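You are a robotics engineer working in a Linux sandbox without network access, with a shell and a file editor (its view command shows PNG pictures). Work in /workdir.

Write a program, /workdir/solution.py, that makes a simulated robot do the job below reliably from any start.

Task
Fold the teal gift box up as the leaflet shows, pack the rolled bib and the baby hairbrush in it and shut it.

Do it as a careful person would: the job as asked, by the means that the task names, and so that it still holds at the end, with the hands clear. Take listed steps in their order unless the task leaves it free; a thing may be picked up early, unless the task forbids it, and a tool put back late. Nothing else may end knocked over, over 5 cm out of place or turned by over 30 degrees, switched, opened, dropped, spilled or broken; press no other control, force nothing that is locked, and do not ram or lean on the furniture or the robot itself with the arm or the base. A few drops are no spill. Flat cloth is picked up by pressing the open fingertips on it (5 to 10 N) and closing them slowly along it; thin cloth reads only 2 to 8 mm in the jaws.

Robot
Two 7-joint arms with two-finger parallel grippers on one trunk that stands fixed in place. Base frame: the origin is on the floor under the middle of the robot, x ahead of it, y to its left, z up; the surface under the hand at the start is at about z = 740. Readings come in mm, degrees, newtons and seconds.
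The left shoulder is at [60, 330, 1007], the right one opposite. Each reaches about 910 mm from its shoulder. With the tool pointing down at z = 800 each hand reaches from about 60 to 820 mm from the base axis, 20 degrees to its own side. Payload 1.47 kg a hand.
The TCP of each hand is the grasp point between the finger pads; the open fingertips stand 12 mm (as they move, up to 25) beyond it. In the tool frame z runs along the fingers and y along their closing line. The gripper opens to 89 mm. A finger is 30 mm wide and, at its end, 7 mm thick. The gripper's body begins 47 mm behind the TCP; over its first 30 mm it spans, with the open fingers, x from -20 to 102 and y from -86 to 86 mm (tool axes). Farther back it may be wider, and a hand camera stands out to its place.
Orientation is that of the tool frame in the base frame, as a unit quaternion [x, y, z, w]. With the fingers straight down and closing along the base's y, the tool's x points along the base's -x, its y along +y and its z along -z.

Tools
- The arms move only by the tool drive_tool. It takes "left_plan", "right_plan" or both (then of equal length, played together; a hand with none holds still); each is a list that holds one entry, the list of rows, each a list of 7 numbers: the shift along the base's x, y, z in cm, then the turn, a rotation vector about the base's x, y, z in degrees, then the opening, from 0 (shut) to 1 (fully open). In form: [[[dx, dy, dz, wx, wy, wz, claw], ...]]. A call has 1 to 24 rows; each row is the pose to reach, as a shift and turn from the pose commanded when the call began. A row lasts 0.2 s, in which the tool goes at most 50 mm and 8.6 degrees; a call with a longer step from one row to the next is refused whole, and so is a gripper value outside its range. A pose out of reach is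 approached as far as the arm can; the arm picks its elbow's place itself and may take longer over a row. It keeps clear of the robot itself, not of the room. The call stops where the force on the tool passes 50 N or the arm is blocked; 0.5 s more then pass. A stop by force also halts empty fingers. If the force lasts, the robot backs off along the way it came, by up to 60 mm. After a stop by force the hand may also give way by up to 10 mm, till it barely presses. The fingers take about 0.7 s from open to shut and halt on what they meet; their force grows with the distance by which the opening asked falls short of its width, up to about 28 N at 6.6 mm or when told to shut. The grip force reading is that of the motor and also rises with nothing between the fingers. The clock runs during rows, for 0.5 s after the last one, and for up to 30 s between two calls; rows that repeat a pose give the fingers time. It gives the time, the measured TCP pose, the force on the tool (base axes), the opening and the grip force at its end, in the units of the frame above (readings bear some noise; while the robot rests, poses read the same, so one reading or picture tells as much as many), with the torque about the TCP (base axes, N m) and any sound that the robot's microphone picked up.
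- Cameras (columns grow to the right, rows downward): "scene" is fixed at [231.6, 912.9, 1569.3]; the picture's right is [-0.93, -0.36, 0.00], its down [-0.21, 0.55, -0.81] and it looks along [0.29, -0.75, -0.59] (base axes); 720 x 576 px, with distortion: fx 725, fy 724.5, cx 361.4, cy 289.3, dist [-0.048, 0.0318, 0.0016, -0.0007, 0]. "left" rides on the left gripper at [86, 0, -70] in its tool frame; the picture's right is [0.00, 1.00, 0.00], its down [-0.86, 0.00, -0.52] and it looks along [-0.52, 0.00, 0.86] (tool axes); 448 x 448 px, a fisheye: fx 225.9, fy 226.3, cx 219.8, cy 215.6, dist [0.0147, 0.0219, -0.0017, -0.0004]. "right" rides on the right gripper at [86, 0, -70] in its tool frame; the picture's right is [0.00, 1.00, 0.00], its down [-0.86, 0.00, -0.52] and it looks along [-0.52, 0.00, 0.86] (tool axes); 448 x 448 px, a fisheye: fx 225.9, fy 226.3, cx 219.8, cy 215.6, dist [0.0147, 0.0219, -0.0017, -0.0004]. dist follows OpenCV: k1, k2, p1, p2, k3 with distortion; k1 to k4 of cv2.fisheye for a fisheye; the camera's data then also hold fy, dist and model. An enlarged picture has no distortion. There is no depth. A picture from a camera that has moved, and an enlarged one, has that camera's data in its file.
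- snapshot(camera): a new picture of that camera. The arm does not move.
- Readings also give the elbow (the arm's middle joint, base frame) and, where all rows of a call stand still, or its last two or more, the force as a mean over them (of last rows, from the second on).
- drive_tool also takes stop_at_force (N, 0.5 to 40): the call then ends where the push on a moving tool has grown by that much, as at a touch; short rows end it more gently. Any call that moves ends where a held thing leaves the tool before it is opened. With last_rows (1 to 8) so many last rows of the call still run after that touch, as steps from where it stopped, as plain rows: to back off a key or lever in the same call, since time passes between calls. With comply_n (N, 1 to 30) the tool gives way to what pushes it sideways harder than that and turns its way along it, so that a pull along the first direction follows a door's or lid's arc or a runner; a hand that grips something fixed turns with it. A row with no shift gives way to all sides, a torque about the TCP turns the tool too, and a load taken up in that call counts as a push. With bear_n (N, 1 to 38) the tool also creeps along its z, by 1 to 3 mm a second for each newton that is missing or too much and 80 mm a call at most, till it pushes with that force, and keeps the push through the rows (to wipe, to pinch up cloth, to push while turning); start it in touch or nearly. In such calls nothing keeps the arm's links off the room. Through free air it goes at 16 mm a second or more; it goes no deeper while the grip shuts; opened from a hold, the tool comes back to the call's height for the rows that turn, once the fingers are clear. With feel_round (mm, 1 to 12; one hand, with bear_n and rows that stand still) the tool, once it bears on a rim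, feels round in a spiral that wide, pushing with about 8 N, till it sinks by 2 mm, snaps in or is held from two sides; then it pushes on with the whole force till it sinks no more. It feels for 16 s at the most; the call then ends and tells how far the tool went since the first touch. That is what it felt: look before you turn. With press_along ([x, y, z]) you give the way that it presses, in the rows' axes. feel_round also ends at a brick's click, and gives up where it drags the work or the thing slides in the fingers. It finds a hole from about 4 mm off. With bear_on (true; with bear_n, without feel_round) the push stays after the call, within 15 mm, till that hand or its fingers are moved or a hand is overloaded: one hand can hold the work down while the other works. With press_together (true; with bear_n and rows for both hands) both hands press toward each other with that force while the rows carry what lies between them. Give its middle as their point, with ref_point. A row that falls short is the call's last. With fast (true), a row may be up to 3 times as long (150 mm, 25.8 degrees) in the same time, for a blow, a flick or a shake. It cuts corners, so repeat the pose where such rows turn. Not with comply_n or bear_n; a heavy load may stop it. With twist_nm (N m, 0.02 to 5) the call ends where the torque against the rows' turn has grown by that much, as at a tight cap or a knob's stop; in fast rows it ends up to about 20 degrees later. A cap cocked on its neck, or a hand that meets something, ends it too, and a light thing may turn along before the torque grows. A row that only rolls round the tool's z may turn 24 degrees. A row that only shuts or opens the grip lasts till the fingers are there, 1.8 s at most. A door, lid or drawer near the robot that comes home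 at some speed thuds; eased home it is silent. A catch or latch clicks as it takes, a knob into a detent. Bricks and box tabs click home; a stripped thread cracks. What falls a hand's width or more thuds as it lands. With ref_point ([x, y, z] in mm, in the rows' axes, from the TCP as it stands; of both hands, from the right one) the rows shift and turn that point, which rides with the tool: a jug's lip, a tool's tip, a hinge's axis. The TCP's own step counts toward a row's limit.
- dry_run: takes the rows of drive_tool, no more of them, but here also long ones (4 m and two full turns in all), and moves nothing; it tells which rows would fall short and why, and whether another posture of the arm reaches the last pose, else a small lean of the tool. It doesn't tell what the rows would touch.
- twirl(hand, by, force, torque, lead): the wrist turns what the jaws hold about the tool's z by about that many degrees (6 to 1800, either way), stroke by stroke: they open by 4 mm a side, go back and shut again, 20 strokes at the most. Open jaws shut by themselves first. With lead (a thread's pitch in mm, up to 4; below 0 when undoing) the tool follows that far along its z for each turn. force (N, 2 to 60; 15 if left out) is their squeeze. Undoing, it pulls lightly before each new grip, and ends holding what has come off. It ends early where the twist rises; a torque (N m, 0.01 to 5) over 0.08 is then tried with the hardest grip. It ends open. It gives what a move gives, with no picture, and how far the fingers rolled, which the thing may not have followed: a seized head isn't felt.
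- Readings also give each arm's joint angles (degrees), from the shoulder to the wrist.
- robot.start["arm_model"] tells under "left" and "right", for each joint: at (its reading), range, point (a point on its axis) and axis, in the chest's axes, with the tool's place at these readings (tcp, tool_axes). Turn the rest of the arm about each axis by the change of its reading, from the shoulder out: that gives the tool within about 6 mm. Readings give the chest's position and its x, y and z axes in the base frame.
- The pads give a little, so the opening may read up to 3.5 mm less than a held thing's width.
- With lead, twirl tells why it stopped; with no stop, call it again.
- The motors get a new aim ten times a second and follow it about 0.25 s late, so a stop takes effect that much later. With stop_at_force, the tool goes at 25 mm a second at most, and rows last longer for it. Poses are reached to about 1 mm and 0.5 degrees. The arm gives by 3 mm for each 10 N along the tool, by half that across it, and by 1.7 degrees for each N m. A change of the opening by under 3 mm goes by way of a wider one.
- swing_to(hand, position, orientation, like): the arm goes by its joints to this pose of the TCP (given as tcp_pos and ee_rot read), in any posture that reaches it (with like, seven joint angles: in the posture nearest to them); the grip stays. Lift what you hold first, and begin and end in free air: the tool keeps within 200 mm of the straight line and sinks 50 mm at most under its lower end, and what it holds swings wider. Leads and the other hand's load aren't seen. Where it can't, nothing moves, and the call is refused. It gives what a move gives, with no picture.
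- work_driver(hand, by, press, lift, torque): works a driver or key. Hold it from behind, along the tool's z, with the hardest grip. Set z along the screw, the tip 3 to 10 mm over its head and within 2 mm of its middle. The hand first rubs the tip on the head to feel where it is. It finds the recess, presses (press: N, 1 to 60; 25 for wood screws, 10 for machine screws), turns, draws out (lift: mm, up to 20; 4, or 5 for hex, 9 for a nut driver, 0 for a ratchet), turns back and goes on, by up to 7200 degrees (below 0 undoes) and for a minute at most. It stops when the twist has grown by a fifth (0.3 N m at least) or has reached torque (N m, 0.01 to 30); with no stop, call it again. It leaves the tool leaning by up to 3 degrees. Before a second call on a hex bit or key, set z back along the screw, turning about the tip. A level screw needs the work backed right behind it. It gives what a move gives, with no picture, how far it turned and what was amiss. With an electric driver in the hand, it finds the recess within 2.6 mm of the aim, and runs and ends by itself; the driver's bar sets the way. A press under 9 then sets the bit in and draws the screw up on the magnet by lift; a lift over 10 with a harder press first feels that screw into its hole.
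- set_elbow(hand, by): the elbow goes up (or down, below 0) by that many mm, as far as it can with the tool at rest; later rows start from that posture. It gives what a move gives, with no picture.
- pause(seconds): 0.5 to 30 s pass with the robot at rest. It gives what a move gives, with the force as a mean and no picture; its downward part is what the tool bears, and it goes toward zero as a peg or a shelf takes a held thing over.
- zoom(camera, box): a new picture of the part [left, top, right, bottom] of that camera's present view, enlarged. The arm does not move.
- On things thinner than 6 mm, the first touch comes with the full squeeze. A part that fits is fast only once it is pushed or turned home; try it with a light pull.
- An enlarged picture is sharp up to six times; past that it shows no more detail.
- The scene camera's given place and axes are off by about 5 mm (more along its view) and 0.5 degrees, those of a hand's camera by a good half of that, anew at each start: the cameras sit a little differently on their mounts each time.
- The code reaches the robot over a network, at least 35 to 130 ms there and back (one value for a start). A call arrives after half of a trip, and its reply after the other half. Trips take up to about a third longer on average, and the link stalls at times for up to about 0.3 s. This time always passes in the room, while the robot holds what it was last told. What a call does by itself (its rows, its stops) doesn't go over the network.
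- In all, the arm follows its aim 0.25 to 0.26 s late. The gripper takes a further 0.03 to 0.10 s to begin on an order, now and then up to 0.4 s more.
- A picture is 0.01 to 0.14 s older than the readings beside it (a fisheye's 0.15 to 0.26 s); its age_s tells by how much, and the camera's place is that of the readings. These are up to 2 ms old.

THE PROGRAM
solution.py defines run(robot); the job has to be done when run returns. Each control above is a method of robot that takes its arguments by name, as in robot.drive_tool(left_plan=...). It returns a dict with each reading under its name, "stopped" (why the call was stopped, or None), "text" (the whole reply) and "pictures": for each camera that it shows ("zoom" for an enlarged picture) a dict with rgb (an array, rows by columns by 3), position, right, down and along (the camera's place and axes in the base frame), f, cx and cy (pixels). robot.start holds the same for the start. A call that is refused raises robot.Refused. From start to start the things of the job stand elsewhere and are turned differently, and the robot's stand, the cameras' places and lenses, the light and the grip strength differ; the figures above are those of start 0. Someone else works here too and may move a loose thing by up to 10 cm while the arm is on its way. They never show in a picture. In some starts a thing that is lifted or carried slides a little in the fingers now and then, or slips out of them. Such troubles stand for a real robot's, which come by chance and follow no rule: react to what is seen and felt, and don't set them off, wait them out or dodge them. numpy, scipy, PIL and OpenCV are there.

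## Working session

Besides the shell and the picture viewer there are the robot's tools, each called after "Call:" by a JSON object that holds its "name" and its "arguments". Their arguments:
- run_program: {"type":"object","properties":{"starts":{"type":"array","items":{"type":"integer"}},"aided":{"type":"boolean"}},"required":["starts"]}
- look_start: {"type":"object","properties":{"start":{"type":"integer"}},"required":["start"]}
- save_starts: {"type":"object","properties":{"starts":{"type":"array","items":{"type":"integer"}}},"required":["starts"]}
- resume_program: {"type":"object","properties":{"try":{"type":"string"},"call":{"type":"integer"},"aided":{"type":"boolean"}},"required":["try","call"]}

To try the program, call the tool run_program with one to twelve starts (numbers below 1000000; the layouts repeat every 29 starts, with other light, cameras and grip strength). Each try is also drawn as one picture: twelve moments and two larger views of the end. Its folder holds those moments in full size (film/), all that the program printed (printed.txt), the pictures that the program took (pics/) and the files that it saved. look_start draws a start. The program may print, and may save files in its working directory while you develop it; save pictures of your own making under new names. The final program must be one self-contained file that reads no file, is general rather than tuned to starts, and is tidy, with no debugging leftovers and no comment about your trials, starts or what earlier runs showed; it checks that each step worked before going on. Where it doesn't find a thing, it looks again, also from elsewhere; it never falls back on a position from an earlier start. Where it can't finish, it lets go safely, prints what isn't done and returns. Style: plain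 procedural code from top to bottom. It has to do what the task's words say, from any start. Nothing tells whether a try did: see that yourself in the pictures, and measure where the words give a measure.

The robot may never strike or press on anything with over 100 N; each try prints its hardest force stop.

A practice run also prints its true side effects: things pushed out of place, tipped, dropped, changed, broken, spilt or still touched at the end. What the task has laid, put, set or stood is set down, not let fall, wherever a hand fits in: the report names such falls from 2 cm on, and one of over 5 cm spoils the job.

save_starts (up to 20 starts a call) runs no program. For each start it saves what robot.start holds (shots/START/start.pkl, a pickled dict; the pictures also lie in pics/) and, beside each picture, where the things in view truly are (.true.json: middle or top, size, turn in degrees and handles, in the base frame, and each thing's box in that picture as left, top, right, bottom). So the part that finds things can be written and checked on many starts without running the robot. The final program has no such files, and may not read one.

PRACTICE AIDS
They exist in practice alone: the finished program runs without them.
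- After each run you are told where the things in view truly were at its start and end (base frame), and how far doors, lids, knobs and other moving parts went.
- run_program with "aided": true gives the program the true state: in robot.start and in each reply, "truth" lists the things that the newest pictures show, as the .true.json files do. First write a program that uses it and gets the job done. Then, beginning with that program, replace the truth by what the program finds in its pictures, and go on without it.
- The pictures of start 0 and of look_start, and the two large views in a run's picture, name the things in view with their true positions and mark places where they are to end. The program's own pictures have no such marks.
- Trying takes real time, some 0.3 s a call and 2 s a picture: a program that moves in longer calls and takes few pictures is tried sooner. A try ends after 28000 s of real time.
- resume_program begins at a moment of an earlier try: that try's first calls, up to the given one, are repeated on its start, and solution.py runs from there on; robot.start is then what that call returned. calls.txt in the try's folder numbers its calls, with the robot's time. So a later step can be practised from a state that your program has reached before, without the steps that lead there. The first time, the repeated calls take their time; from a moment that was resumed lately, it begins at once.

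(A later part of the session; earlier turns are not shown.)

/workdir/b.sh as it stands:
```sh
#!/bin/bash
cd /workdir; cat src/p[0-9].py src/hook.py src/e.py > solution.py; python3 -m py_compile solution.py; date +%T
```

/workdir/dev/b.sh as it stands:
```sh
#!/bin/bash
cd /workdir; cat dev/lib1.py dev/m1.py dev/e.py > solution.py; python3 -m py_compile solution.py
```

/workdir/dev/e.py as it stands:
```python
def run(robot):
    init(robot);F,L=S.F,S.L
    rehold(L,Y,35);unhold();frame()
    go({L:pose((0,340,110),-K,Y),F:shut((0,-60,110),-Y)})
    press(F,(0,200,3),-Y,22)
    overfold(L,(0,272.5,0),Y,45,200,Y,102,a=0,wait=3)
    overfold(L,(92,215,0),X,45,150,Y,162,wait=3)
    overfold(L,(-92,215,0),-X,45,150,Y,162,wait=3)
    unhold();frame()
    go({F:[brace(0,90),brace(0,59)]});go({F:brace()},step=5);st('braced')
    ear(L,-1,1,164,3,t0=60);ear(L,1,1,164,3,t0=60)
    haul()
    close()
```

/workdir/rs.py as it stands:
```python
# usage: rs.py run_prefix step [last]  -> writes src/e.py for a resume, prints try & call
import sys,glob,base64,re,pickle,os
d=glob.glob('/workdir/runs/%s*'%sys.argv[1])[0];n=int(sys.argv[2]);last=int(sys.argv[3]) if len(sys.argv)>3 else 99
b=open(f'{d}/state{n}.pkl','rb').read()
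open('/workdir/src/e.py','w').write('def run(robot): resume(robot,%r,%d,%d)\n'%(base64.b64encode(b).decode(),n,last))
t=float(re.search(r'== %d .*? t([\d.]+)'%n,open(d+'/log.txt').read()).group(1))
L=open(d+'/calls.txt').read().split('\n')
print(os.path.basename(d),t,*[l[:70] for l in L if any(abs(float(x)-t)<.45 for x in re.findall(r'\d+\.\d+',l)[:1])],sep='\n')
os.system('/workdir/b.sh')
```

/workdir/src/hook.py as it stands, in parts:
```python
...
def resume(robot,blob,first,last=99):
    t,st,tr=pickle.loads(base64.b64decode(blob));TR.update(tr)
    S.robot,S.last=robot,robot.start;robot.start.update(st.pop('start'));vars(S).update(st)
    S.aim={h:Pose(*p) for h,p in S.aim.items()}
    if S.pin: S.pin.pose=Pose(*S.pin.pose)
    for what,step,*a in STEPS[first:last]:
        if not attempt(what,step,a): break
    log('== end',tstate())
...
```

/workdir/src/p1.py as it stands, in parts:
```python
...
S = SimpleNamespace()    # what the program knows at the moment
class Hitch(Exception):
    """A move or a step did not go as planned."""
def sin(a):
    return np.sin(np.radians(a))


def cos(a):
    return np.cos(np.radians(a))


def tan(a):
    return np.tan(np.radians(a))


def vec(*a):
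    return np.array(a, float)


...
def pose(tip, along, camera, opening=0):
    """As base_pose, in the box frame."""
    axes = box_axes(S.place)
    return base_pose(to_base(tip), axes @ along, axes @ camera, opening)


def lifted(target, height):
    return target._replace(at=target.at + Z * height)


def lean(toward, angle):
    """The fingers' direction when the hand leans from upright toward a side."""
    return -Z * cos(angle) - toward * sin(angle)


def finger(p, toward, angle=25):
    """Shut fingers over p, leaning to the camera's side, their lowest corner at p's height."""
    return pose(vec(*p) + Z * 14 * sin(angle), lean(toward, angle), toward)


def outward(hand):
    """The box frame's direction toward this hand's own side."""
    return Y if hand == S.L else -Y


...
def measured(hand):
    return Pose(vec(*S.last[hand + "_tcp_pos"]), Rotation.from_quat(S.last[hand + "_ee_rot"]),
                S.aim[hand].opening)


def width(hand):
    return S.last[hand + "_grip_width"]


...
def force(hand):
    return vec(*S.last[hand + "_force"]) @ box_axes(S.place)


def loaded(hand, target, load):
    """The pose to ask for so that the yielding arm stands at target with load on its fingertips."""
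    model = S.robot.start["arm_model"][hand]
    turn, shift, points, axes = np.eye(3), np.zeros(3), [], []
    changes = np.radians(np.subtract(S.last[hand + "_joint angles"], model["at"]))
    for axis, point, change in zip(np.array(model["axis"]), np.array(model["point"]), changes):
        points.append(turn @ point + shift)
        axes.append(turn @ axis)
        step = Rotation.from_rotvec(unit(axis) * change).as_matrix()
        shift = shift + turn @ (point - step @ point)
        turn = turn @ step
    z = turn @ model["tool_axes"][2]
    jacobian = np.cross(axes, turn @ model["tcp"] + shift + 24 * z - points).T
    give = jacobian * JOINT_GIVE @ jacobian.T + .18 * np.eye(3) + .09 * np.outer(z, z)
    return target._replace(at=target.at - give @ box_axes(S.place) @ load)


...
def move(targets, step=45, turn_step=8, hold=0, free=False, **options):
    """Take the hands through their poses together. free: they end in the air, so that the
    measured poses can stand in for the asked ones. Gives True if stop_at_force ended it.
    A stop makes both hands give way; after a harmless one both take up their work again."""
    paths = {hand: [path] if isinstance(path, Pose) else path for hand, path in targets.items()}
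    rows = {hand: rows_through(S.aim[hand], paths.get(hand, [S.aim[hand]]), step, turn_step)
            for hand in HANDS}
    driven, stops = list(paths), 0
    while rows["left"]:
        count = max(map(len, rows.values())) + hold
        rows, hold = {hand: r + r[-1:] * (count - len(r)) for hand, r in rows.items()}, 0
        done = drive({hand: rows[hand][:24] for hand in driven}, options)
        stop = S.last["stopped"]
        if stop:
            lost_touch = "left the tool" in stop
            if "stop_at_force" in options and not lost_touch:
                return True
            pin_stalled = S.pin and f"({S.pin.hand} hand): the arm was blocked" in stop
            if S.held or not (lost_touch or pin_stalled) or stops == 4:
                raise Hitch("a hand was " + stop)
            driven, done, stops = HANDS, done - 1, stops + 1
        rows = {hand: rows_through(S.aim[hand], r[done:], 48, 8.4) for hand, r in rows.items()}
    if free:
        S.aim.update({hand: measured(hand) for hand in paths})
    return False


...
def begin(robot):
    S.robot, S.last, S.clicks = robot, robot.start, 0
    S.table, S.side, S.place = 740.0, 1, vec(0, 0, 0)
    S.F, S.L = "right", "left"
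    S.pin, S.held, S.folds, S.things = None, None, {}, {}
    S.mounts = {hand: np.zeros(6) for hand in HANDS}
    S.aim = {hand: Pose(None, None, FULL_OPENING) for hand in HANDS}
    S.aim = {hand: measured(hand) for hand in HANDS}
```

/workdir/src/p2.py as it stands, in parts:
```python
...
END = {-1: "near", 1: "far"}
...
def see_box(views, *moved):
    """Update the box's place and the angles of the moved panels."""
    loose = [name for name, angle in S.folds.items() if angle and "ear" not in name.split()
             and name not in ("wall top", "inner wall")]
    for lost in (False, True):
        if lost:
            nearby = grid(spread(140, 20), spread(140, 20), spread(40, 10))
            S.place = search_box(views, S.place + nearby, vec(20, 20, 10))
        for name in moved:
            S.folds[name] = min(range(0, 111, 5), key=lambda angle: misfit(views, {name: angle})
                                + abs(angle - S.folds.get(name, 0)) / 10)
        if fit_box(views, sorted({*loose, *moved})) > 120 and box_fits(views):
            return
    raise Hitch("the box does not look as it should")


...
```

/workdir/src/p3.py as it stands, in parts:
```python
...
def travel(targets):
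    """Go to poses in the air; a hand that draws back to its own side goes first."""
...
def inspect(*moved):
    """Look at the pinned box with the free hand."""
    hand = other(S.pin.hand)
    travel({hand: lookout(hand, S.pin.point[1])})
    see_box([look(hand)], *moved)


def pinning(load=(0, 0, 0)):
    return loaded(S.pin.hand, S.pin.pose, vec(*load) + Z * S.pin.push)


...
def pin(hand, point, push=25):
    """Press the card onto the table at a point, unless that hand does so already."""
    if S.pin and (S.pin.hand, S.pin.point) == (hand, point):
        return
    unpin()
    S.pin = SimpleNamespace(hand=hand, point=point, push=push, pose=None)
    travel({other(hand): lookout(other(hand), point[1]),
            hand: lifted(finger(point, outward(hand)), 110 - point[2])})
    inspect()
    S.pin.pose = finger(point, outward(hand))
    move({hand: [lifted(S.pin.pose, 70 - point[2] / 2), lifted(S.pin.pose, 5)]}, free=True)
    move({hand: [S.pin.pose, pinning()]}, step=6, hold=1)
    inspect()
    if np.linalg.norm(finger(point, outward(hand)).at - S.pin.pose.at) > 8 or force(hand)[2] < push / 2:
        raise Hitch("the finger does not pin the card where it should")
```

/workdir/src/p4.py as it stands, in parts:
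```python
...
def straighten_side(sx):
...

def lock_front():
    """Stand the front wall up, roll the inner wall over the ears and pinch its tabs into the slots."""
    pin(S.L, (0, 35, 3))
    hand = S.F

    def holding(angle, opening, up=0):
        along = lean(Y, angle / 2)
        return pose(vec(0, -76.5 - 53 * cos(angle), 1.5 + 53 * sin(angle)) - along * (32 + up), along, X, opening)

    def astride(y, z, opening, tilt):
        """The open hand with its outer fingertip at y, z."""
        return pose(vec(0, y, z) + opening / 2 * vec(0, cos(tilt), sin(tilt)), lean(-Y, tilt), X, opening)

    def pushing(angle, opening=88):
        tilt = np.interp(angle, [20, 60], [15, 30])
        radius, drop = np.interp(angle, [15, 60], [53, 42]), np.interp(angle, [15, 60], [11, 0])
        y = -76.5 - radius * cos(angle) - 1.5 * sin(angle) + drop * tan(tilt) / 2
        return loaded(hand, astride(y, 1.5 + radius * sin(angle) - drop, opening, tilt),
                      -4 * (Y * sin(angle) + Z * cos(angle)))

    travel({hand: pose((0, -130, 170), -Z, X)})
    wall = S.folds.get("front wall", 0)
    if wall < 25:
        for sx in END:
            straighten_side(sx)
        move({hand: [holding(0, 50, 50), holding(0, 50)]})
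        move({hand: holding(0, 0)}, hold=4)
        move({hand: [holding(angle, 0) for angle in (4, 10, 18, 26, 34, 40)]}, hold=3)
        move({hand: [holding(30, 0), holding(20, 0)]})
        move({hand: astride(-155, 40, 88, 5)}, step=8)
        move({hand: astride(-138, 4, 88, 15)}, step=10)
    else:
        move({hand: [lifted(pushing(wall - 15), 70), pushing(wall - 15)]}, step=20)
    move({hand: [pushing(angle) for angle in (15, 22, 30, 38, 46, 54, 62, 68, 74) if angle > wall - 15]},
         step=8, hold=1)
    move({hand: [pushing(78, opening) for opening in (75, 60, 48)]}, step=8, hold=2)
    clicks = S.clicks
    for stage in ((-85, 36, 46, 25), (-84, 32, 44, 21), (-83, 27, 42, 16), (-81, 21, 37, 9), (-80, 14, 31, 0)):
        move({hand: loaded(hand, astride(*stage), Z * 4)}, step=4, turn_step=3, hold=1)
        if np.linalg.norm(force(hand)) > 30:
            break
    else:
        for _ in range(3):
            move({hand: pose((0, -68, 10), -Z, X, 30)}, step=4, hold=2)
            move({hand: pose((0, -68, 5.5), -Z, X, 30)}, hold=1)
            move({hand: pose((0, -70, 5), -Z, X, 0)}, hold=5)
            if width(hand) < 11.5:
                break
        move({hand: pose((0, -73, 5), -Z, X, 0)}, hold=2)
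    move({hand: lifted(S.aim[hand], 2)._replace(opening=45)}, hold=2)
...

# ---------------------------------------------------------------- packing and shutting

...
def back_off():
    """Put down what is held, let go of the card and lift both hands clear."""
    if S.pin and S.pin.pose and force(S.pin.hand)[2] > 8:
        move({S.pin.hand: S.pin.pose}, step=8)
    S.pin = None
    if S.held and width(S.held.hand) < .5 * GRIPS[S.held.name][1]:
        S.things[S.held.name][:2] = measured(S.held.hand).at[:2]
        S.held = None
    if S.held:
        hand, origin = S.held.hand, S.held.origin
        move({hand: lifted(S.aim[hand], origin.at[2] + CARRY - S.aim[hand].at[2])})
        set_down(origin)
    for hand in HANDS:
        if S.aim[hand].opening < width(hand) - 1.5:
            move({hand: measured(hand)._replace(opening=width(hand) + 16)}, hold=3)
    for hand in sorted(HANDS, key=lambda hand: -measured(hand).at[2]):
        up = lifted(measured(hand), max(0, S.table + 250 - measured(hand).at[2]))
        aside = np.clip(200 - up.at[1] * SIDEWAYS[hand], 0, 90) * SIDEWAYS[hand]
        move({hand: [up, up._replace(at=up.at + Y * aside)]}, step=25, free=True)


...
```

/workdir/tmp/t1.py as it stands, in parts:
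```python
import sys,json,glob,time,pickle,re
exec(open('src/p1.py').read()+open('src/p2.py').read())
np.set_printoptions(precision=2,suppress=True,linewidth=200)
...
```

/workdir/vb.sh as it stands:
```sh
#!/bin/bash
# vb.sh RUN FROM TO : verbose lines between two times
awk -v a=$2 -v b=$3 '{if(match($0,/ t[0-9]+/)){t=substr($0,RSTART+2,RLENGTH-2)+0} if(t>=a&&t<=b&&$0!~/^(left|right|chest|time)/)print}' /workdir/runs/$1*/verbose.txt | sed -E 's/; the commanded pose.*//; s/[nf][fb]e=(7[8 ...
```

```bash
cd /workdir && python3 - <<'E'
def sub(f,a,b):
    s=open(f).read(); assert s.count(a)==1,(f,a,s.count(a)); open(f,'w').write(s.replace(a,b))
sub('src/p1.py','''        S.aim.update({hand: measured(hand) for hand in paths})
''','''        S.aim.update({hand: measured(hand) for hand in paths if not pins(hand)})
''')
sub('src/p1.py','''def loaded(hand''','''def pins(hand):
    return bool(S.pin and S.pin.pose and S.pin.hand == hand)


def loaded(hand''')
sub('src/p1.py','''            lost_touch = "left the tool" in stop
            if "stop_at_force" in options and not lost_touch:
                return True
            pin_stalled = S.pin and f"({S.pin.hand} hand): the arm was blocked" in stop
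            if S.held or not (lost_touch or pin_stalled) or stops == 4:
''','''            lost_touch = "left the tool" in stop
            if "stop_at_force" in options and not lost_touch:
                return True
            if S.held or not lost_touch or stops == 4:
''')
sub('src/p1.py','''    S.pin, S.held, S.folds, S.things = None, None, {}, {}
''','''    S.pin, S.held, S.folds, S.things, S.locked = None, None, {}, {}, False
''')
sub('src/p3.py','''    S.pin.pose = finger(point, outward(hand))
    move({hand: [lifted(S.pin.pose, 70 - point[2] / 2), lifted(S.pin.pose, 5)]}, free=True)
    move({hand: [S.pin.pose, pinning()]}, step=6, hold=1)
''','''    target = finger(point, outward(hand))
    move({hand: [lifted(target, 70 - point[2] / 2), lifted(target, 5)]}, free=True)
    S.pin.pose = target
    move({hand: [target, pinning()]}, step=6, hold=1)
''')
sub('src/p2.py','''    loose = [name for name, angle in S.folds.items() if angle and "ear" not in name.split()
             and name not in ("wall top", "inner wall")]
''','''    settled = ("ear", "top", "inner") + ("side", "front") * S.locked
    loose = [name for name, angle in S.folds.items() if angle and not set(name.split()) & set(settled)]
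''')
s=open('src/p4.py').read()
a=s.index('def lock_front():'); b=s.index('# ---------------------------------------------------------------- packing')
s=s[:a]+'''def astride(y, z, opening, tilt):
    """The open front hand with its outer fingertip at y, z."""
    return pose(vec(0, y, z) + opening / 2 * vec(0, cos(tilt), sin(tilt)), lean(-Y, tilt), X, opening)


def stand_front_up():
    """Lift the front wall by the inner wall, then push it upright with the outer finger."""
    def holding(angle, opening, up=0):
        along = lean(Y, angle / 2)
        return pose(vec(0, -76.5 - 53 * cos(angle), 1.5 + 53 * sin(angle)) - along * (32 + up), along, X, opening)

    def pushing(angle, opening=88):
        tilt = np.interp(angle, [20, 60], [15, 30])
        radius, drop = np.interp(angle, [15, 60], [53, 42]), np.interp(angle, [15, 60], [11, 0])
        y = -76.5 - radius * cos(angle) - 1.5 * sin(angle) + drop * tan(tilt) / 2
        return loaded(S.F, astride(y, 1.5 + radius * sin(angle) - drop, opening, tilt),
                      -4 * (Y * sin(angle) + Z * cos(angle)))

    travel({S.F: pose((0, -130, 170), -Z, X)})
    start = min(55, S.folds.get("front wall", 0) - 15)
    if start < 10:
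        for sx in END:
            straighten_side(sx)
        move({S.F: [holding(0, 50, 50), holding(0, 50)]})
        move({S.F: holding(0, 0)}, hold=4)
        move({S.F: [holding(angle, 0) for angle in (4, 10, 18, 26, 34, 40)]}, hold=3)
        move({S.F: [holding(30, 0), holding(20, 0)]})
        move({S.F: astride(-155, 40, 88, 5)}, step=8)
        move({S.F: astride(-138, 4, 88, 15)}, step=10)
    else:
        move({S.F: [lifted(pushing(start), 70), pushing(start)]}, step=20)
    move({S.F: [pushing(angle) for angle in (15, 22, 30, 38, 46, 54, 62, 68, 74) if angle > start]},
         step=8, hold=1)
    move({S.F: [pushing(78, opening) for opening in (75, 60, 48)]}, step=8, hold=2)


def roll_inner_wall():
    """Turn the inner wall down with the inner finger and pinch it flat; True if that worked.
    Its tabs scrape over the floor, so the pinching hand rolls to draw them up a little."""
    for stage in ((-85, 36, 46, 25), (-84, 32, 44, 21), (-83, 27, 42, 16), (-81, 21, 37, 9), (-80, 14, 31, 0)):
        move({S.F: loaded(S.F, astride(*stage), Z * 4)}, step=4, turn_step=3, hold=1)
        if np.linalg.norm(force(S.F)) > 30:
            return False
    for _ in range(5):
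        move({S.F: astride(-82, 9.5, 30, -8)}, step=4, turn_step=4, hold=2)
        move({S.F: astride(-80, 8.5, 26, -8)._replace(opening=0)}, hold=4)
        gap = width(S.F)
        move({S.F: astride(-80, 9, (gap + 9) / 2, 7)._replace(opening=0)}, turn_step=2, hold=2)
        if width(S.F) < 13:
            move({S.F: astride(-78, 5, 9, 0)._replace(opening=0)}, turn_step=3, hold=2)
            return True
    return False


def lock_front():
    """Stand the front wall up and roll the inner wall over the ears till its tabs click into the slots."""
    pin(S.L, (0, 35, 3))
    stand_front_up()
    flat = roll_inner_wall()
    move({S.F: lifted(S.aim[S.F], 2)._replace(opening=45)}, hold=2)
    move({S.F: lifted(S.aim[S.F], 75)}, free=True)
    if flat and S.clicks < 2:
        seat = finger((0, -75, 56), -Y, 0)
        travel({S.F: lifted(seat, 25)})
        move({S.F: [seat, loaded(S.F, seat, Z * 15)]}, step=5, hold=3)
        move({S.F: [seat, lifted(seat, 25)]}, step=15, free=True)
    S.folds.update({"front wall": 90, "wall top": 85, "inner wall": 95 if flat else 40})
    inspect("front wall")
    if not (flat and S.clicks and S.folds["front wall"] > 62):
        raise Hitch("the tabs did not click into their slots")
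    S.folds.update({name: 89.5 for name in S.folds if "side" in name or "front" in name})
    S.locked = True


'''+s[b:]
s=s.replace("    if S.pin and S.pin.pose and force(S.pin.hand)[2] > 8:\n","    if S.pin and pins(S.pin.hand) and force(S.pin.hand)[2] > 8:\n")
open('src/p4.py','w').write(s)
sub('src/hook.py',"S.robot,S.last=robot,robot.start;","S.locked=False;S.robot,S.last=robot,robot.start;")
E
python3 rs.py 054_start4 9 10
```

```text
00:36:32
054_start4
287.3
152 287.3 s drive_tool
153 287.4 s snapshot
```

Call:
{"name": "resume_program", "arguments": {"try": "054_start4", "call": 153, "aided": true}}

```text
start 4: the program ran to its end; ended at 424 s after 73 calls; force stops 1, the hardest at 51 N; side effects: gift box is still touched; picture: runs/055_start4/film.png
truly, at the start (base frame, mm): teal gift box middle [600.0, -15.0, 741.0], turned -15.0 degrees; rolled bib middle [565.0, 309.0, 753.0], turned -150.0 degrees; teal gift box inside top [600.0, -14.0, 743.0], turned -15.0 degrees; baby hairbrush middle [537.0, -326.0, 752.0], turned 98.0 degrees; teal gift box inner wall middle [557.0, -172.0, 741.0], turned to -0.0 degrees (shut 90.0, open 0.0); teal gift box wall top middle [564.0, -144.0, 741.0], turned to -0.0 degrees (shut 90.0, open 0.0); teal gift box left front ear middle [454.0, -81.0, 741.0], turned to -0.0 degrees (shut 90.0, open 0.0); teal gift box front wall middle [572.0, -115.0, 741.0], turned to -0.0 degrees (shut 90.0, open 0.0); teal gift box left back ear middle [509.0, 116.0, 741.0], turned to 0.0 degrees (shut 90.0, open 0.0); thumb nut middle [525.0, -460.0, 748.0], turned 90.0 degrees; teal gift box left side middle [481.0, 18.0, 741.0], turned to 0.0 degrees (shut 90.0, open 0.0); teal gift box left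 lid wing middle [546.0, 212.0, 741.0], turned to 0.0 degrees (shut 90.0, open 0.0); thumb nut middle [525.0, -522.0, 748.0], turned 90.0 degrees; teal gift box right front ear middle [691.0, -147.0, 741.0], turned to -0.0 degrees (shut 90.0, open 0.0); teal gift box back wall middle [627.0, 84.0, 741.0], turned to -0.0 degrees (shut 90.0, open 0.0); teal gift box lid middle [654.0, 179.0, 741.0], turned to 0.0 degrees (shut 90.0, open 0.0)
truly, at the end (base frame, mm): teal gift box middle [554.0, -10.0, 741.0], turned -2.0 degrees; rolled bib middle [566.0, 403.0, 753.0], turned -180.0 degrees; teal gift box inside top [554.0, -8.0, 743.0], turned -2.0 degrees; baby hairbrush middle [537.0, -326.0, 752.0], turned 98.0 degrees; teal gift box back wall middle [558.0, 94.0, 741.0], turned to 0.2 degrees (shut 90.0, open 0.0); teal gift box left back ear middle [489.0, 70.0, 769.0], turned to 80.7 degrees (shut 90.0, open 0.0); teal gift box right back ear middle [625.0, 66.0, 769.0], turned to 81.7 degrees (shut 90.0, open 0.0); teal gift box left side middle [457.0, -7.0, 768.0], turned to 88.7 degrees (shut 90.0, open 0.0); teal gift box right side middle [651.0, -13.0, 768.0], turned to 88.7 degrees (shut 90.0, open 0.0); teal gift box inner wall middle [552.0, -79.0, 769.0], turned to 98.2 degrees (shut 90.0, open 0.0); teal gift box wall top middle [552.0, -83.0, 795.0], turned to 80.9 degrees (shut 90.0, open 0.0); teal gift box front wall middle [552.0, -86.0, 768.0], turned to 89.5 degrees (shut 90.0, open 0.0); teal gift box left front ear middle [484.0, -81.0, 769.0], turned to 89.6 degrees (shut 90.0, open 0.0); teal gift box right front ear middle [620.0, -85.0, 769.0], turned to 89.6 degrees (shut 90.0, open 0.0); teal gift box lid middle [561.0, 191.0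, 742.0], turned to -0.1 degrees (shut 90.0, open 0.0); teal gift box left lid wing middle [448.0, 198.0, 742.0], turned to 0.1 degrees (shut 90.0, open 0.0)
truly, parts that move: teal gift box inner wall turns from 90 (shut) to 0 (open) degrees: -0 at the start, -0 to 108.6 on the way, 98.2 at the end; teal gift box wall top turns from 90 (shut) to 0 (open) degrees: -0 at the start, -0.1 to 154.5 on the way, 80.9 at the end; teal gift box left front ear turns from 90 (shut) to 0 (open) degrees: -0 at the start, -20.8 to 143.8 on the way, 89.6 at the end; teal gift box front wall turns from 90 (shut) to 0 (open) degrees: -0 at the start, -0.1 to 90.5 on the way, 89.5 at the end; teal gift box left back ear turns from 90 (shut) to 0 (open) degrees: 0 at the start, -20.8 to 142.6 on the way, 80.7 at the end; teal gift box left side turns from 90 (shut) to 0 (open) degrees: 0 at the start, 0 to 143.7 on the way, 88.7 at the end; teal gift box left lid wing turns from 90 (shut) to 0 (open) degrees: 0 at the start, 0 to 0.1 on the way, 0.1 at the end; teal gift box right front ear turns from 90 (shut) to 0 (open) degrees: -0 at the start, -11.9 to 144.8 on the way, 89.6 at the end
```

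```bash
cd /workdir && ./vb.sh 055_start4 318 430 150 | sed -E 's/\|L [^|]*F/|L/; s/ [nf]s=..//g' | cut -c1-120
```

```text
stand_front_up:1179 t318|F 0.4 -63.4 56.0 F 3 -2 2 w48.9|L -0 2 48 |box -1 -0 1 y-0.1 t0 fw=81 wt=78 iw=5 nfe=92 ffe=95 
roll_inner_wall:1186 t319|F -1.3 -63.8 44.1 F -2 0 2 w46.4|L -1 2 47 |box -1 -0 1 y-0.1 t0 fw=79 wt=95 iw=8 ffe=93 
roll_inner_wall:1186 t320|F 0.1 -63.3 42.9 F -4 -3 12 w46.8|L 0 1 46 |box -1 -0 1 y-0.1 t0 fw=79 wt=90 iw=16 ffe=92 
roll_inner_wall:1186 t321|F 0.2 -62.0 37.0 F -3 -3 11 w43.4|L -1 1 47 |box -1 -0 1 y-0.1 t0 fw=82 wt=79 iw=40 nfe=92 ffe
   ! stopped in row 4 (right hand): the held thing left the tool
roll_inner_wall:1186 t323|F 0.9 -61.6 21.4 F 1 1 1 w40.1|L -2 2 5 |box 0 -2 1 y-0.1 t0 fw=88 wt=97 iw=39 
roll_inner_wall:1186 t324|F -2.4 -61.8 20.8 F 1 2 2 w37.6|L 1 2 25 |box 0 -2 1 y-0.1 t0 fw=88 wt=97 iw=41 
roll_inner_wall:1186 t326|F -2.0 -64.5 11.3 F 1 2 1 w32.0|L 1 1 25 |box 0 -2 1 y-0.1 t0 fw=89 wt=98 iw=54 
roll_inner_wall:1190 t327|F -1.1 -69.1 8.1 F -5 -3 6 w32.8|L 2 2 25 |box 0 -2 1 y-0.1 t0 fw=89 wt=98 iw=62 
roll_inner_wall:1191 t329|F -1.0 -68.1 7.5 F -2 -3 5 w32.1|L 1 2 25 |box 0 -2 1 y-0.1 t0 fw=90 wt=92 iw=68 
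roll_inner_wall:1193 t332|F -0.8 -68.2 10.9 F -1 2 2 w23.3|L 2 2 25 |box 0 -2 1 y-0.1 t0 fw=89 wt=93 iw=68 
roll_inner_wall:1190 t334|F -0.6 -69.2 7.4 F -2 -3 3 w33.1|L 2 2 25 |box 0 -2 1 y-0.1 t0 fw=89 wt=97 iw=62 
roll_inner_wall:1191 t335|F -0.4 -68.1 6.7 F -2 -3 4 w31.7|L 1 2 25 |box 0 -2 1 y-0.1 t0 fw=90 wt=91 iw=69 nfe=91 ffe=91
roll_inner_wall:1193 t338|F -0.7 -68.5 10.1 F 2 2 -0 w23.2|L 0 1 26 |box 0 -2 1 y-0.1 t0 fw=89 wt=90 iw=72 
roll_inner_wall:1190 t340|F -0.6 -69.2 7.5 F -1 -3 2 w32.5|L 2 2 26 |box 0 -2 1 y-0.1 t0 fw=89 wt=97 iw=63 
roll_inner_wall:1191 t342|F -0.7 -68.2 7.0 F -3 -4 3 w31.8|L 2 2 24 |box 0 -2 1 y-0.1 t0 fw=90 wt=91 iw=69 nfe=91 ffe=91
roll_inner_wall:1193 t344|F -0.6 -68.6 10.5 F 2 2 -1 w22.6|L 1 2 26 |box 0 -2 1 y-0.1 t0 fw=89 wt=90 iw=72 
roll_inner_wall:1190 t346|F -0.3 -69.5 7.4 F -2 -4 3 w33.0|L 2 2 26 |box 0 -2 1 y-0.1 t0 fw=89 wt=97 iw=63 
roll_inner_wall:1191 t348|F -0.2 -68.2 7.4 F -2 -5 2 w31.1|L 2 1 24 |box 0 -2 2 y-0.1 t0 fw=90 wt=90 iw=70 nfe=91 ffe=91
roll_inner_wall:1193 t351|F -0.5 -68.5 10.6 F 3 2 1 w23.3|L 1 1 25 |box 0 -2 1 y-0.1 t0 fw=89 wt=92 iw=70 
roll_inner_wall:1190 t353|F -0.9 -70.4 6.1 F 0 -3 -0 w31.4|L 1 2 26 |box 0 -2 1 y-0.1 t0 fw=89 wt=92 iw=69 
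roll_inner_wall:1191 t355|F -1.1 -69.3 5.8 F -2 -3 0 w29.7|L 2 2 25 |box 0 -2 1 y-0.1 t0 fw=90 wt=86 iw=75 
roll_inner_wall:1193 t358|F -0.9 -69.6 9.1 F 0 0 -3 w21.0|L 2 1 24 |box 0 -2 1 y-0.1 t0 fw=89 wt=84 iw=81 
lock_front:1205 t360|F -1.3 -70.8 14.6 F -1 0 -0 w45.3|L 1 1 25 |box 0 -2 1 y-0.1 t0 fw=89 wt=85 iw=81 
lock_front:1206 t361|F -1.7 -69.0 89.7 F 1 0 1 w45.3|L 2 2 25 |box 0 -2 1 y-0.1 t0 fw=89 wt=85 iw=80 
inspect:950 t365|F 0.4 -41.9 220.2 F 1 -0 0|L 2 2 24 |box 0 -2 1 y-0.1 t0 fw=89 wt=85 iw=80 
  see(lock_front) t365 [553.1  -9.4  -2. ] n220 mis 6/2047 err -1.0 0.6 y-0.0/89 fw=92/89/89
# Could not fold the front wall up and lock it: the tabs did not click into their slots
back_off:1360 t366|F 1.7 -40.3 220.0 F 0 -1 0|L 0 2 5 |box 1 -2 1 y0.0 t0 fw=89 wt=86 iw=79 
back_off:1375 t368|F 5.8 -130.4 226.1 F 1 -0 0|L -0 2 4 |box 1 -2 1 y0.0 t0 fw=89 wt=86 iw=79 
back_off:1375 t372|F 5.9 -130.6 226.1 F 1 0 -1|L -0 0 1 |box 1 -2 1 y0.0 t0 fw=87 wt=85 iw=45 
pin:970 t374|F -1.7 -38.8 219.3 F 0 0 -1|L -0 -1 -0 |box 1 -2 1 y0.0 t0 fw=87 wt=85 iw=45 
inspect:950 t375|F -0.1 -40.4 220.3 F 0 -0 -0|L 1 -1 -1 |box 1 -2 1 y0.0 t0 fw=87 wt=85 iw=45 
  see(pin) t375 [554.5 -10.6  -1.7] n248 mis 0/2546 err 0.5 0.4 y0.3/89 fw=91/87/89
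pin:974 t378|F -1.8 -39.2 220.2 F -0 -0 0|L 0 1 -0 |box -0 -0 1 y-0.3 t0 fw=87 wt=85 iw=45 
pin:976 t380|F -2.2 -39.2 220.5 F -1 -0 -0|L 0 -1 24 |box -0 -1 1 y-0.3 t0 fw=87 wt=84 iw=45 
inspect:950 t381|F 0.2 -40.1 220.7 F -0 0 -1|L 0 -2 25 |box -0 -1 1 y-0.3 t0 fw=87 wt=84 iw=44 
  see(pin) t381 [554.  -11.2  -2. ] n218 mis 6/2041 err 0.0 0.8 y-0.0/89 fw=91/87/89
stand_front_up:1164 t385|F -0.8 -131.1 169.8 F 0 1 1|L -2 -1 24 |box -0 0 1 y0.0 t0 fw=86 wt=82 iw=44 
stand_front_up:1176 t388|F 2.2 -61.0 56.8 F -0 -1 0 w88.3|L 0 -2 25 |box -0 0 1 y0.0 t0 fw=86 wt=82 iw=44 
stand_front_up:1177 t389|F 0.7 -48.4 63.9 F 0 -1 0 w88.3|L 0 -2 24 |box -0 0 1 y0.0 t0 fw=86 wt=81 iw=44 
stand_front_up:1179 t391|F 1.2 -62.0 54.8 F -0 1 -0 w47.5|L -0 -1 24 |box -0 0 1 y0.0 t0 fw=87 wt=81 iw=44 
roll_inner_wall:1186 t392|F 0.8 -64.1 42.0 F -0 0 1 w45.9|L 1 -1 25 |box -0 0 1 y0.0 t0 fw=87 wt=80 iw=44 
roll_inner_wall:1186 t394|F 0.8 -63.0 37.2 F 0 0 -0 w44.3|L 1 -1 23 |box -0 0 1 y0.0 t0 fw=87 wt=80 iw=44 
roll_inner_wall:1186 t395|F 1.0 -62.5 30.0 F 0 -0 1 w42.2|L -1 -2 24 |box -0 0 1 y0.0 t0 fw=87 wt=80 iw=48 
roll_inner_wall:1186 t396|F -0.5 -63.2 19.6 F -1 1 0 w37.6|L -0 -2 23 |box -0 0 1 y0.0 t0 fw=88 wt=89 iw=54 
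roll_inner_wall:1186 t398|F 0.0 -63.9 11.2 F 1 1 0 w31.4|L -0 -1 23 |box -0 0 1 y0.0 t0 fw=89 wt=95 iw=59 
roll_inner_wall:1190 t399|F 0.9 -67.7 8.2 F -2 -2 3 w32.8|L 1 -2 24 |box -0 0 1 y0.0 t0 fw=89 wt=97 iw=63 
roll_inner_wall:1191 t401|F 1.2 -67.1 7.6 F -4 -3 4 w29.8|L 1 -1 25 |box -0 0 1 y0.0 t0 fw=90 wt=87 iw=74 nfe=91 ffe=91 
roll_inner_wall:1193 t404|F 1.5 -67.9 10.1 F 1 4 1 w20.6|L -1 -1 25 |box -0 0 1 y0.0 t0 fw=89 wt=84 iw=82 
roll_inner_wall:1190 t405|F 1.7 -68.8 6.1 F -0 -3 1 w30.3|L 0 1 24 |box -0 0 1 y0.0 t0 fw=89 wt=84 iw=82 
roll_inner_wall:1191 t407|F 2.1 -69.3 5.8 F -1 -5 0 w26.3|L 0 -1 25 |box -0 0 1 y0.0 t0 fw=90 wt=77 iw=89 nfe=91 ffe=91 
roll_inner_wall:1193 t410|F 1.7 -69.8 8.8 F 3 2 -4 w16.0|L 0 -0 25 |box -0 0 1 y0.0 t0 fw=89 wt=74 iw=98 
roll_inner_wall:1190 t412|F 1.6 -68.2 6.3 F -2 -3 -0 w30.9|L -1 -1 25 |box -0 0 1 y0.0 t0 fw=89 wt=74 iw=98 
roll_inner_wall:1191 t414|F 3.2 -73.6 6.1 F -3 -12 4 w15.0|L -1 1 25 |box 1 2 1 y1.0 t0 fw=90 wt=72 iw=109 
roll_inner_wall:1193 t416|F 2.3 -70.2 8.0 F 2 4 -4 w12.2|L -2 1 26 |box -0 1 1 y0.0 t0 fw=90 wt=73 iw=107 
   ! heard: click, click
roll_inner_wall:1195 t418|F 2.5 -72.0 7.5 F -2 0 6 w9.0|L -1 0 24 |box -0 1 1 y0.0 t0 fw=90 wt=81 iw=100 
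lock_front:1205 t419|F 1.7 -72.3 8.1 F -1 -1 -0 w45.7|L 0 1 25 |box -0 1 1 y0.0 t0 fw=90 wt=81 iw=98 
lock_front:1206 t420|F -0.1 -75.1 81.6 F -0 -0 0 w45.7|L -1 2 24 |box -0 1 1 y0.0 t0 fw=90 wt=81 iw=98 
inspect:950 t424|F 1.5 -37.9 221.9 F -1 -0 -0|L 1 0 25 |box -0 1 1 y0.0 t0 fw=90 wt=81 iw=98 
  see(lock_front) t424 [554.1  -9.3  -1.9] n220 mis 5/2017 err 0.1 0.7 y0.1/89 fw=93/90/89
```

```bash
cd /workdir && python3 - <<'E'
def sub(f,a,b):
    s=open(f).read(); assert s.count(a)==1,(f,a,s.count(a)); open(f,'w').write(s.replace(a,b))
s=open('src/p4.py').read()
a=s.index('    for _ in range(5):\n        move({S.F: astride(-82'); b=s.index('def lock_front():')
s=s[:a]+'''    move({S.F: astride(-82, 6, 30, -2)}, step=4, hold=1)
    move({S.F: S.aim[S.F]._replace(opening=0)}, hold=3)
    for tilt in (-2, 7) * 5:
        pinch = astride(-78, 6, max(9, width(S.F) - 4), tilt)._replace(opening=0)
        move({S.F: loaded(S.F, pinch, Y * 18 - Z * 3), S.L: pinning(Z * 6 - Y * 12)},
             step=5, turn_step=3, hold=2)
        if width(S.F) < 12:
            break
    move({S.F: astride(-78, 6, width(S.F), 0)._replace(opening=0), S.L: pinning()}, step=5, hold=2)
    return width(S.F) < 12


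'''+s[b:]
open('src/p4.py','w').write(s)
sub('src/p4.py','''    Its tabs scrape over the floor, so the pinching hand rolls to draw them up a little."""''','''    Its tabs scrape over the floor, so the hand pulls as well, and rocks to ease the friction."""''')
E
python3 rs.py 054_start4 9 10
```

```text
00:43:02
054_start4
287.3
152 287.3 s drive_tool
153 287.4 s snapshot
```

Call:
{"name": "resume_program", "arguments": {"try": "054_start4", "call": 153, "aided": true}}

```text
start 4: the program ran to its end; ended at 342 s after 32 calls; force stops 0; side effects: gift box is still touched; picture: runs/056_start4/film.png
truly, at the start (base frame, mm): teal gift box middle [600.0, -15.0, 741.0], turned -15.0 degrees; rolled bib middle [565.0, 309.0, 753.0], turned -150.0 degrees; teal gift box inside top [600.0, -14.0, 743.0], turned -15.0 degrees; baby hairbrush middle [537.0, -326.0, 752.0], turned 98.0 degrees; teal gift box inner wall middle [557.0, -172.0, 741.0], turned to -0.0 degrees (shut 90.0, open 0.0); teal gift box wall top middle [564.0, -144.0, 741.0], turned to -0.0 degrees (shut 90.0, open 0.0); teal gift box left front ear middle [454.0, -81.0, 741.0], turned to -0.0 degrees (shut 90.0, open 0.0); teal gift box front wall middle [572.0, -115.0, 741.0], turned to -0.0 degrees (shut 90.0, open 0.0); teal gift box left back ear middle [509.0, 116.0, 741.0], turned to 0.0 degrees (shut 90.0, open 0.0); thumb nut middle [525.0, -460.0, 748.0], turned 90.0 degrees; teal gift box left side middle [481.0, 18.0, 741.0], turned to 0.0 degrees (shut 90.0, open 0.0); teal gift box left lid wing middle [546.0, 212.0, 741.0], turned to 0.0 degrees (shut 90.0, open 0.0); thumb nut middle [525.0, -522.0, 748.0], turned 90.0 degrees; teal gift box right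 front ear middle [691.0, -147.0, 741.0], turned to -0.0 degrees (shut 90.0, open 0.0); teal gift box back wall middle [627.0, 84.0, 741.0], turned to -0.0 degrees (shut 90.0, open 0.0); teal gift box lid middle [654.0, 179.0, 741.0], turned to 0.0 degrees (shut 90.0, open 0.0)
truly, at the end (base frame, mm): teal gift box middle [555.0, -9.0, 741.0], turned -2.0 degrees; rolled bib middle [566.0, 403.0, 753.0], turned -180.0 degrees; teal gift box inside top [555.0, -7.0, 743.0], turned -2.0 degrees; baby hairbrush middle [537.0, -326.0, 752.0], turned 98.0 degrees; teal gift box back wall middle [558.0, 94.0, 741.0], turned to 0.2 degrees (shut 90.0, open 0.0); teal gift box left back ear middle [489.0, 71.0, 768.0], turned to 80.8 degrees (shut 90.0, open 0.0); teal gift box right back ear middle [625.0, 66.0, 769.0], turned to 81.7 degrees (shut 90.0, open 0.0); teal gift box left side middle [458.0, -6.0, 768.0], turned to 89.0 degrees (shut 90.0, open 0.0); teal gift box right side middle [652.0, -12.0, 768.0], turned to 88.9 degrees (shut 90.0, open 0.0); teal gift box inner wall middle [553.0, -79.0, 769.0], turned to 95.7 degrees (shut 90.0, open 0.0); teal gift box wall top middle [553.0, -83.0, 795.0], turned to 83.5 degrees (shut 90.0, open 0.0); teal gift box front wall middle [553.0, -86.0, 768.0], turned to 89.5 degrees (shut 90.0, open 0.0); teal gift box left front ear middle [485.0, -81.0, 769.0], turned to 89.6 degrees (shut 90.0, open 0.0); teal gift box right front ear middle [621.0, -84.0, 769.0], turned to 89.6 degrees (shut 90.0, open 0.0); teal gift box lid middle [561.0, 192.0, 742.0], turned to -0.2 degrees (shut 90.0, open 0.0); teal gift box left lid wing middle [449.0, 198.0, 742.0], turned to 0.1 degrees (shut 90.0, open 0.0)
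truly, parts that move: teal gift box inner wall turns from 90 (shut) to 0 (open) degrees: -0 at the start, -0 to 106.7 on the way, 95.7 at the end; teal gift box wall top turns from 90 (shut) to 0 (open) degrees: -0 at the start, -0 to 98 on the way, 83.5 at the end; teal gift box left front ear turns from 90 (shut) to 0 (open) degrees: -0 at the start, -0 to 91 on the way, 89.6 at the end; teal gift box front wall turns from 90 (shut) to 0 (open) degrees: -0 at the start, -0.1 to 89.9 on the way, 89.5 at the end; teal gift box left back ear turns from 90 (shut) to 0 (open) degrees: 0 at the start, 0 to 80.9 on the way, 80.8 at the end; teal gift box left side turns from 90 (shut) to 0 (open) degrees: 0 at the start, 0 to 92 on the way, 89 at the end; teal gift box left lid wing turns from 90 (shut) to 0 (open) degrees: 0 at the start, 0 to 0.1 on the way, 0.1 at the end; teal gift box right front ear turns from 90 (shut) to 0 (open) degrees: -0 at the start, -0 to 93.1 on the way, 89.6 at the end
```

```bash
cd /workdir && ./vb.sh 056_start4 325 430 150 | sed -E 's/\|L [^|]*F/|L/; s/ [nf]s=..//g' | cut -c1-120 | head -40
```

```text
roll_inner_wall:1186 t325|F -0.7 -62.2 23.0 F 0 3 2 w37.1|L -1 3 26 |box 1 -0 1 y-0.1 t0 fw=88 wt=97 iw=40 
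roll_inner_wall:1186 t326|F -0.4 -64.5 13.5 F 1 2 4 w32.0|L -1 3 26 |box 1 -0 1 y-0.1 t0 fw=89 wt=98 iw=54 
roll_inner_wall:1189 t328|F 0.2 -66.3 7.3 F -1 2 2 w30.8|L -1 3 26 |box 1 -0 1 y-0.1 t0 fw=89 wt=98 iw=60 
roll_inner_wall:1190 t329|F 0.1 -65.8 7.1 F -1 2 2 w27.0|L -2 3 26 |box 1 -0 1 y-0.1 t0 fw=89 wt=96 iw=64 
roll_inner_wall:1193 t331|F 0.4 -68.3 7.5 F 1 13 -1 w22.4|L -1 -7 32 |box 1 -1 1 y-0.1 t0 fw=89 wt=85 iw=80 
roll_inner_wall:1193 t333|F 0.4 -72.4 7.8 F 2 16 -0 w13.6|L -0 -7 34 |box 1 -1 1 y-0.1 t0 fw=90 wt=70 iw=106 
roll_inner_wall:1193 t334|F 0.3 -74.8 7.7 F -0 13 2 w9.7|L -1 -8 33 |box 1 -1 1 y-0.1 t0 fw=90 wt=74 iw=107 
roll_inner_wall:1197 t336|F 0.3 -74.6 7.5 F -1 0 4 w9.2|L 0 2 26 |box 1 -1 1 y-0.1 t0 fw=90 wt=75 iw=105 
   ! heard: click, click
lock_front:1206 t337|F 0.3 -73.4 9.5 F -0 -0 -0 w45.6|L 1 2 26 |box 1 -1 1 y-0.1 t0 fw=90 wt=84 iw=96 
lock_front:1207 t338|F -0.1 -74.2 82.1 F -0 0 -0 w45.1|L 1 1 26 |box 1 -1 1 y-0.1 t0 fw=90 wt=84 iw=96 
inspect:950 t342|F 0.2 -38.6 223.3 F -0 0 -1|L -1 2 25 |box 1 -1 1 y-0.1 t0 fw=90 wt=84 iw=96 
  see(lock_front) t342 [555.4  -8.2  -1.5] n222 mis 5/2017 err 0.4 0.9 y0.5/89 fw=92/90/89
```

```bash
cd /workdir && echo > src/e.py && ./b.sh && wc -l src/*.py solution.py && python3 dev/mock.py 2>&1 | tail -15
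```

```text
00:45:02
     1 src/e.py
    84 src/hook.py
   252 src/p1.py
   391 src/p2.py
   336 src/p3.py
   442 src/p4.py
  1506 solution.py
  3012 total
```

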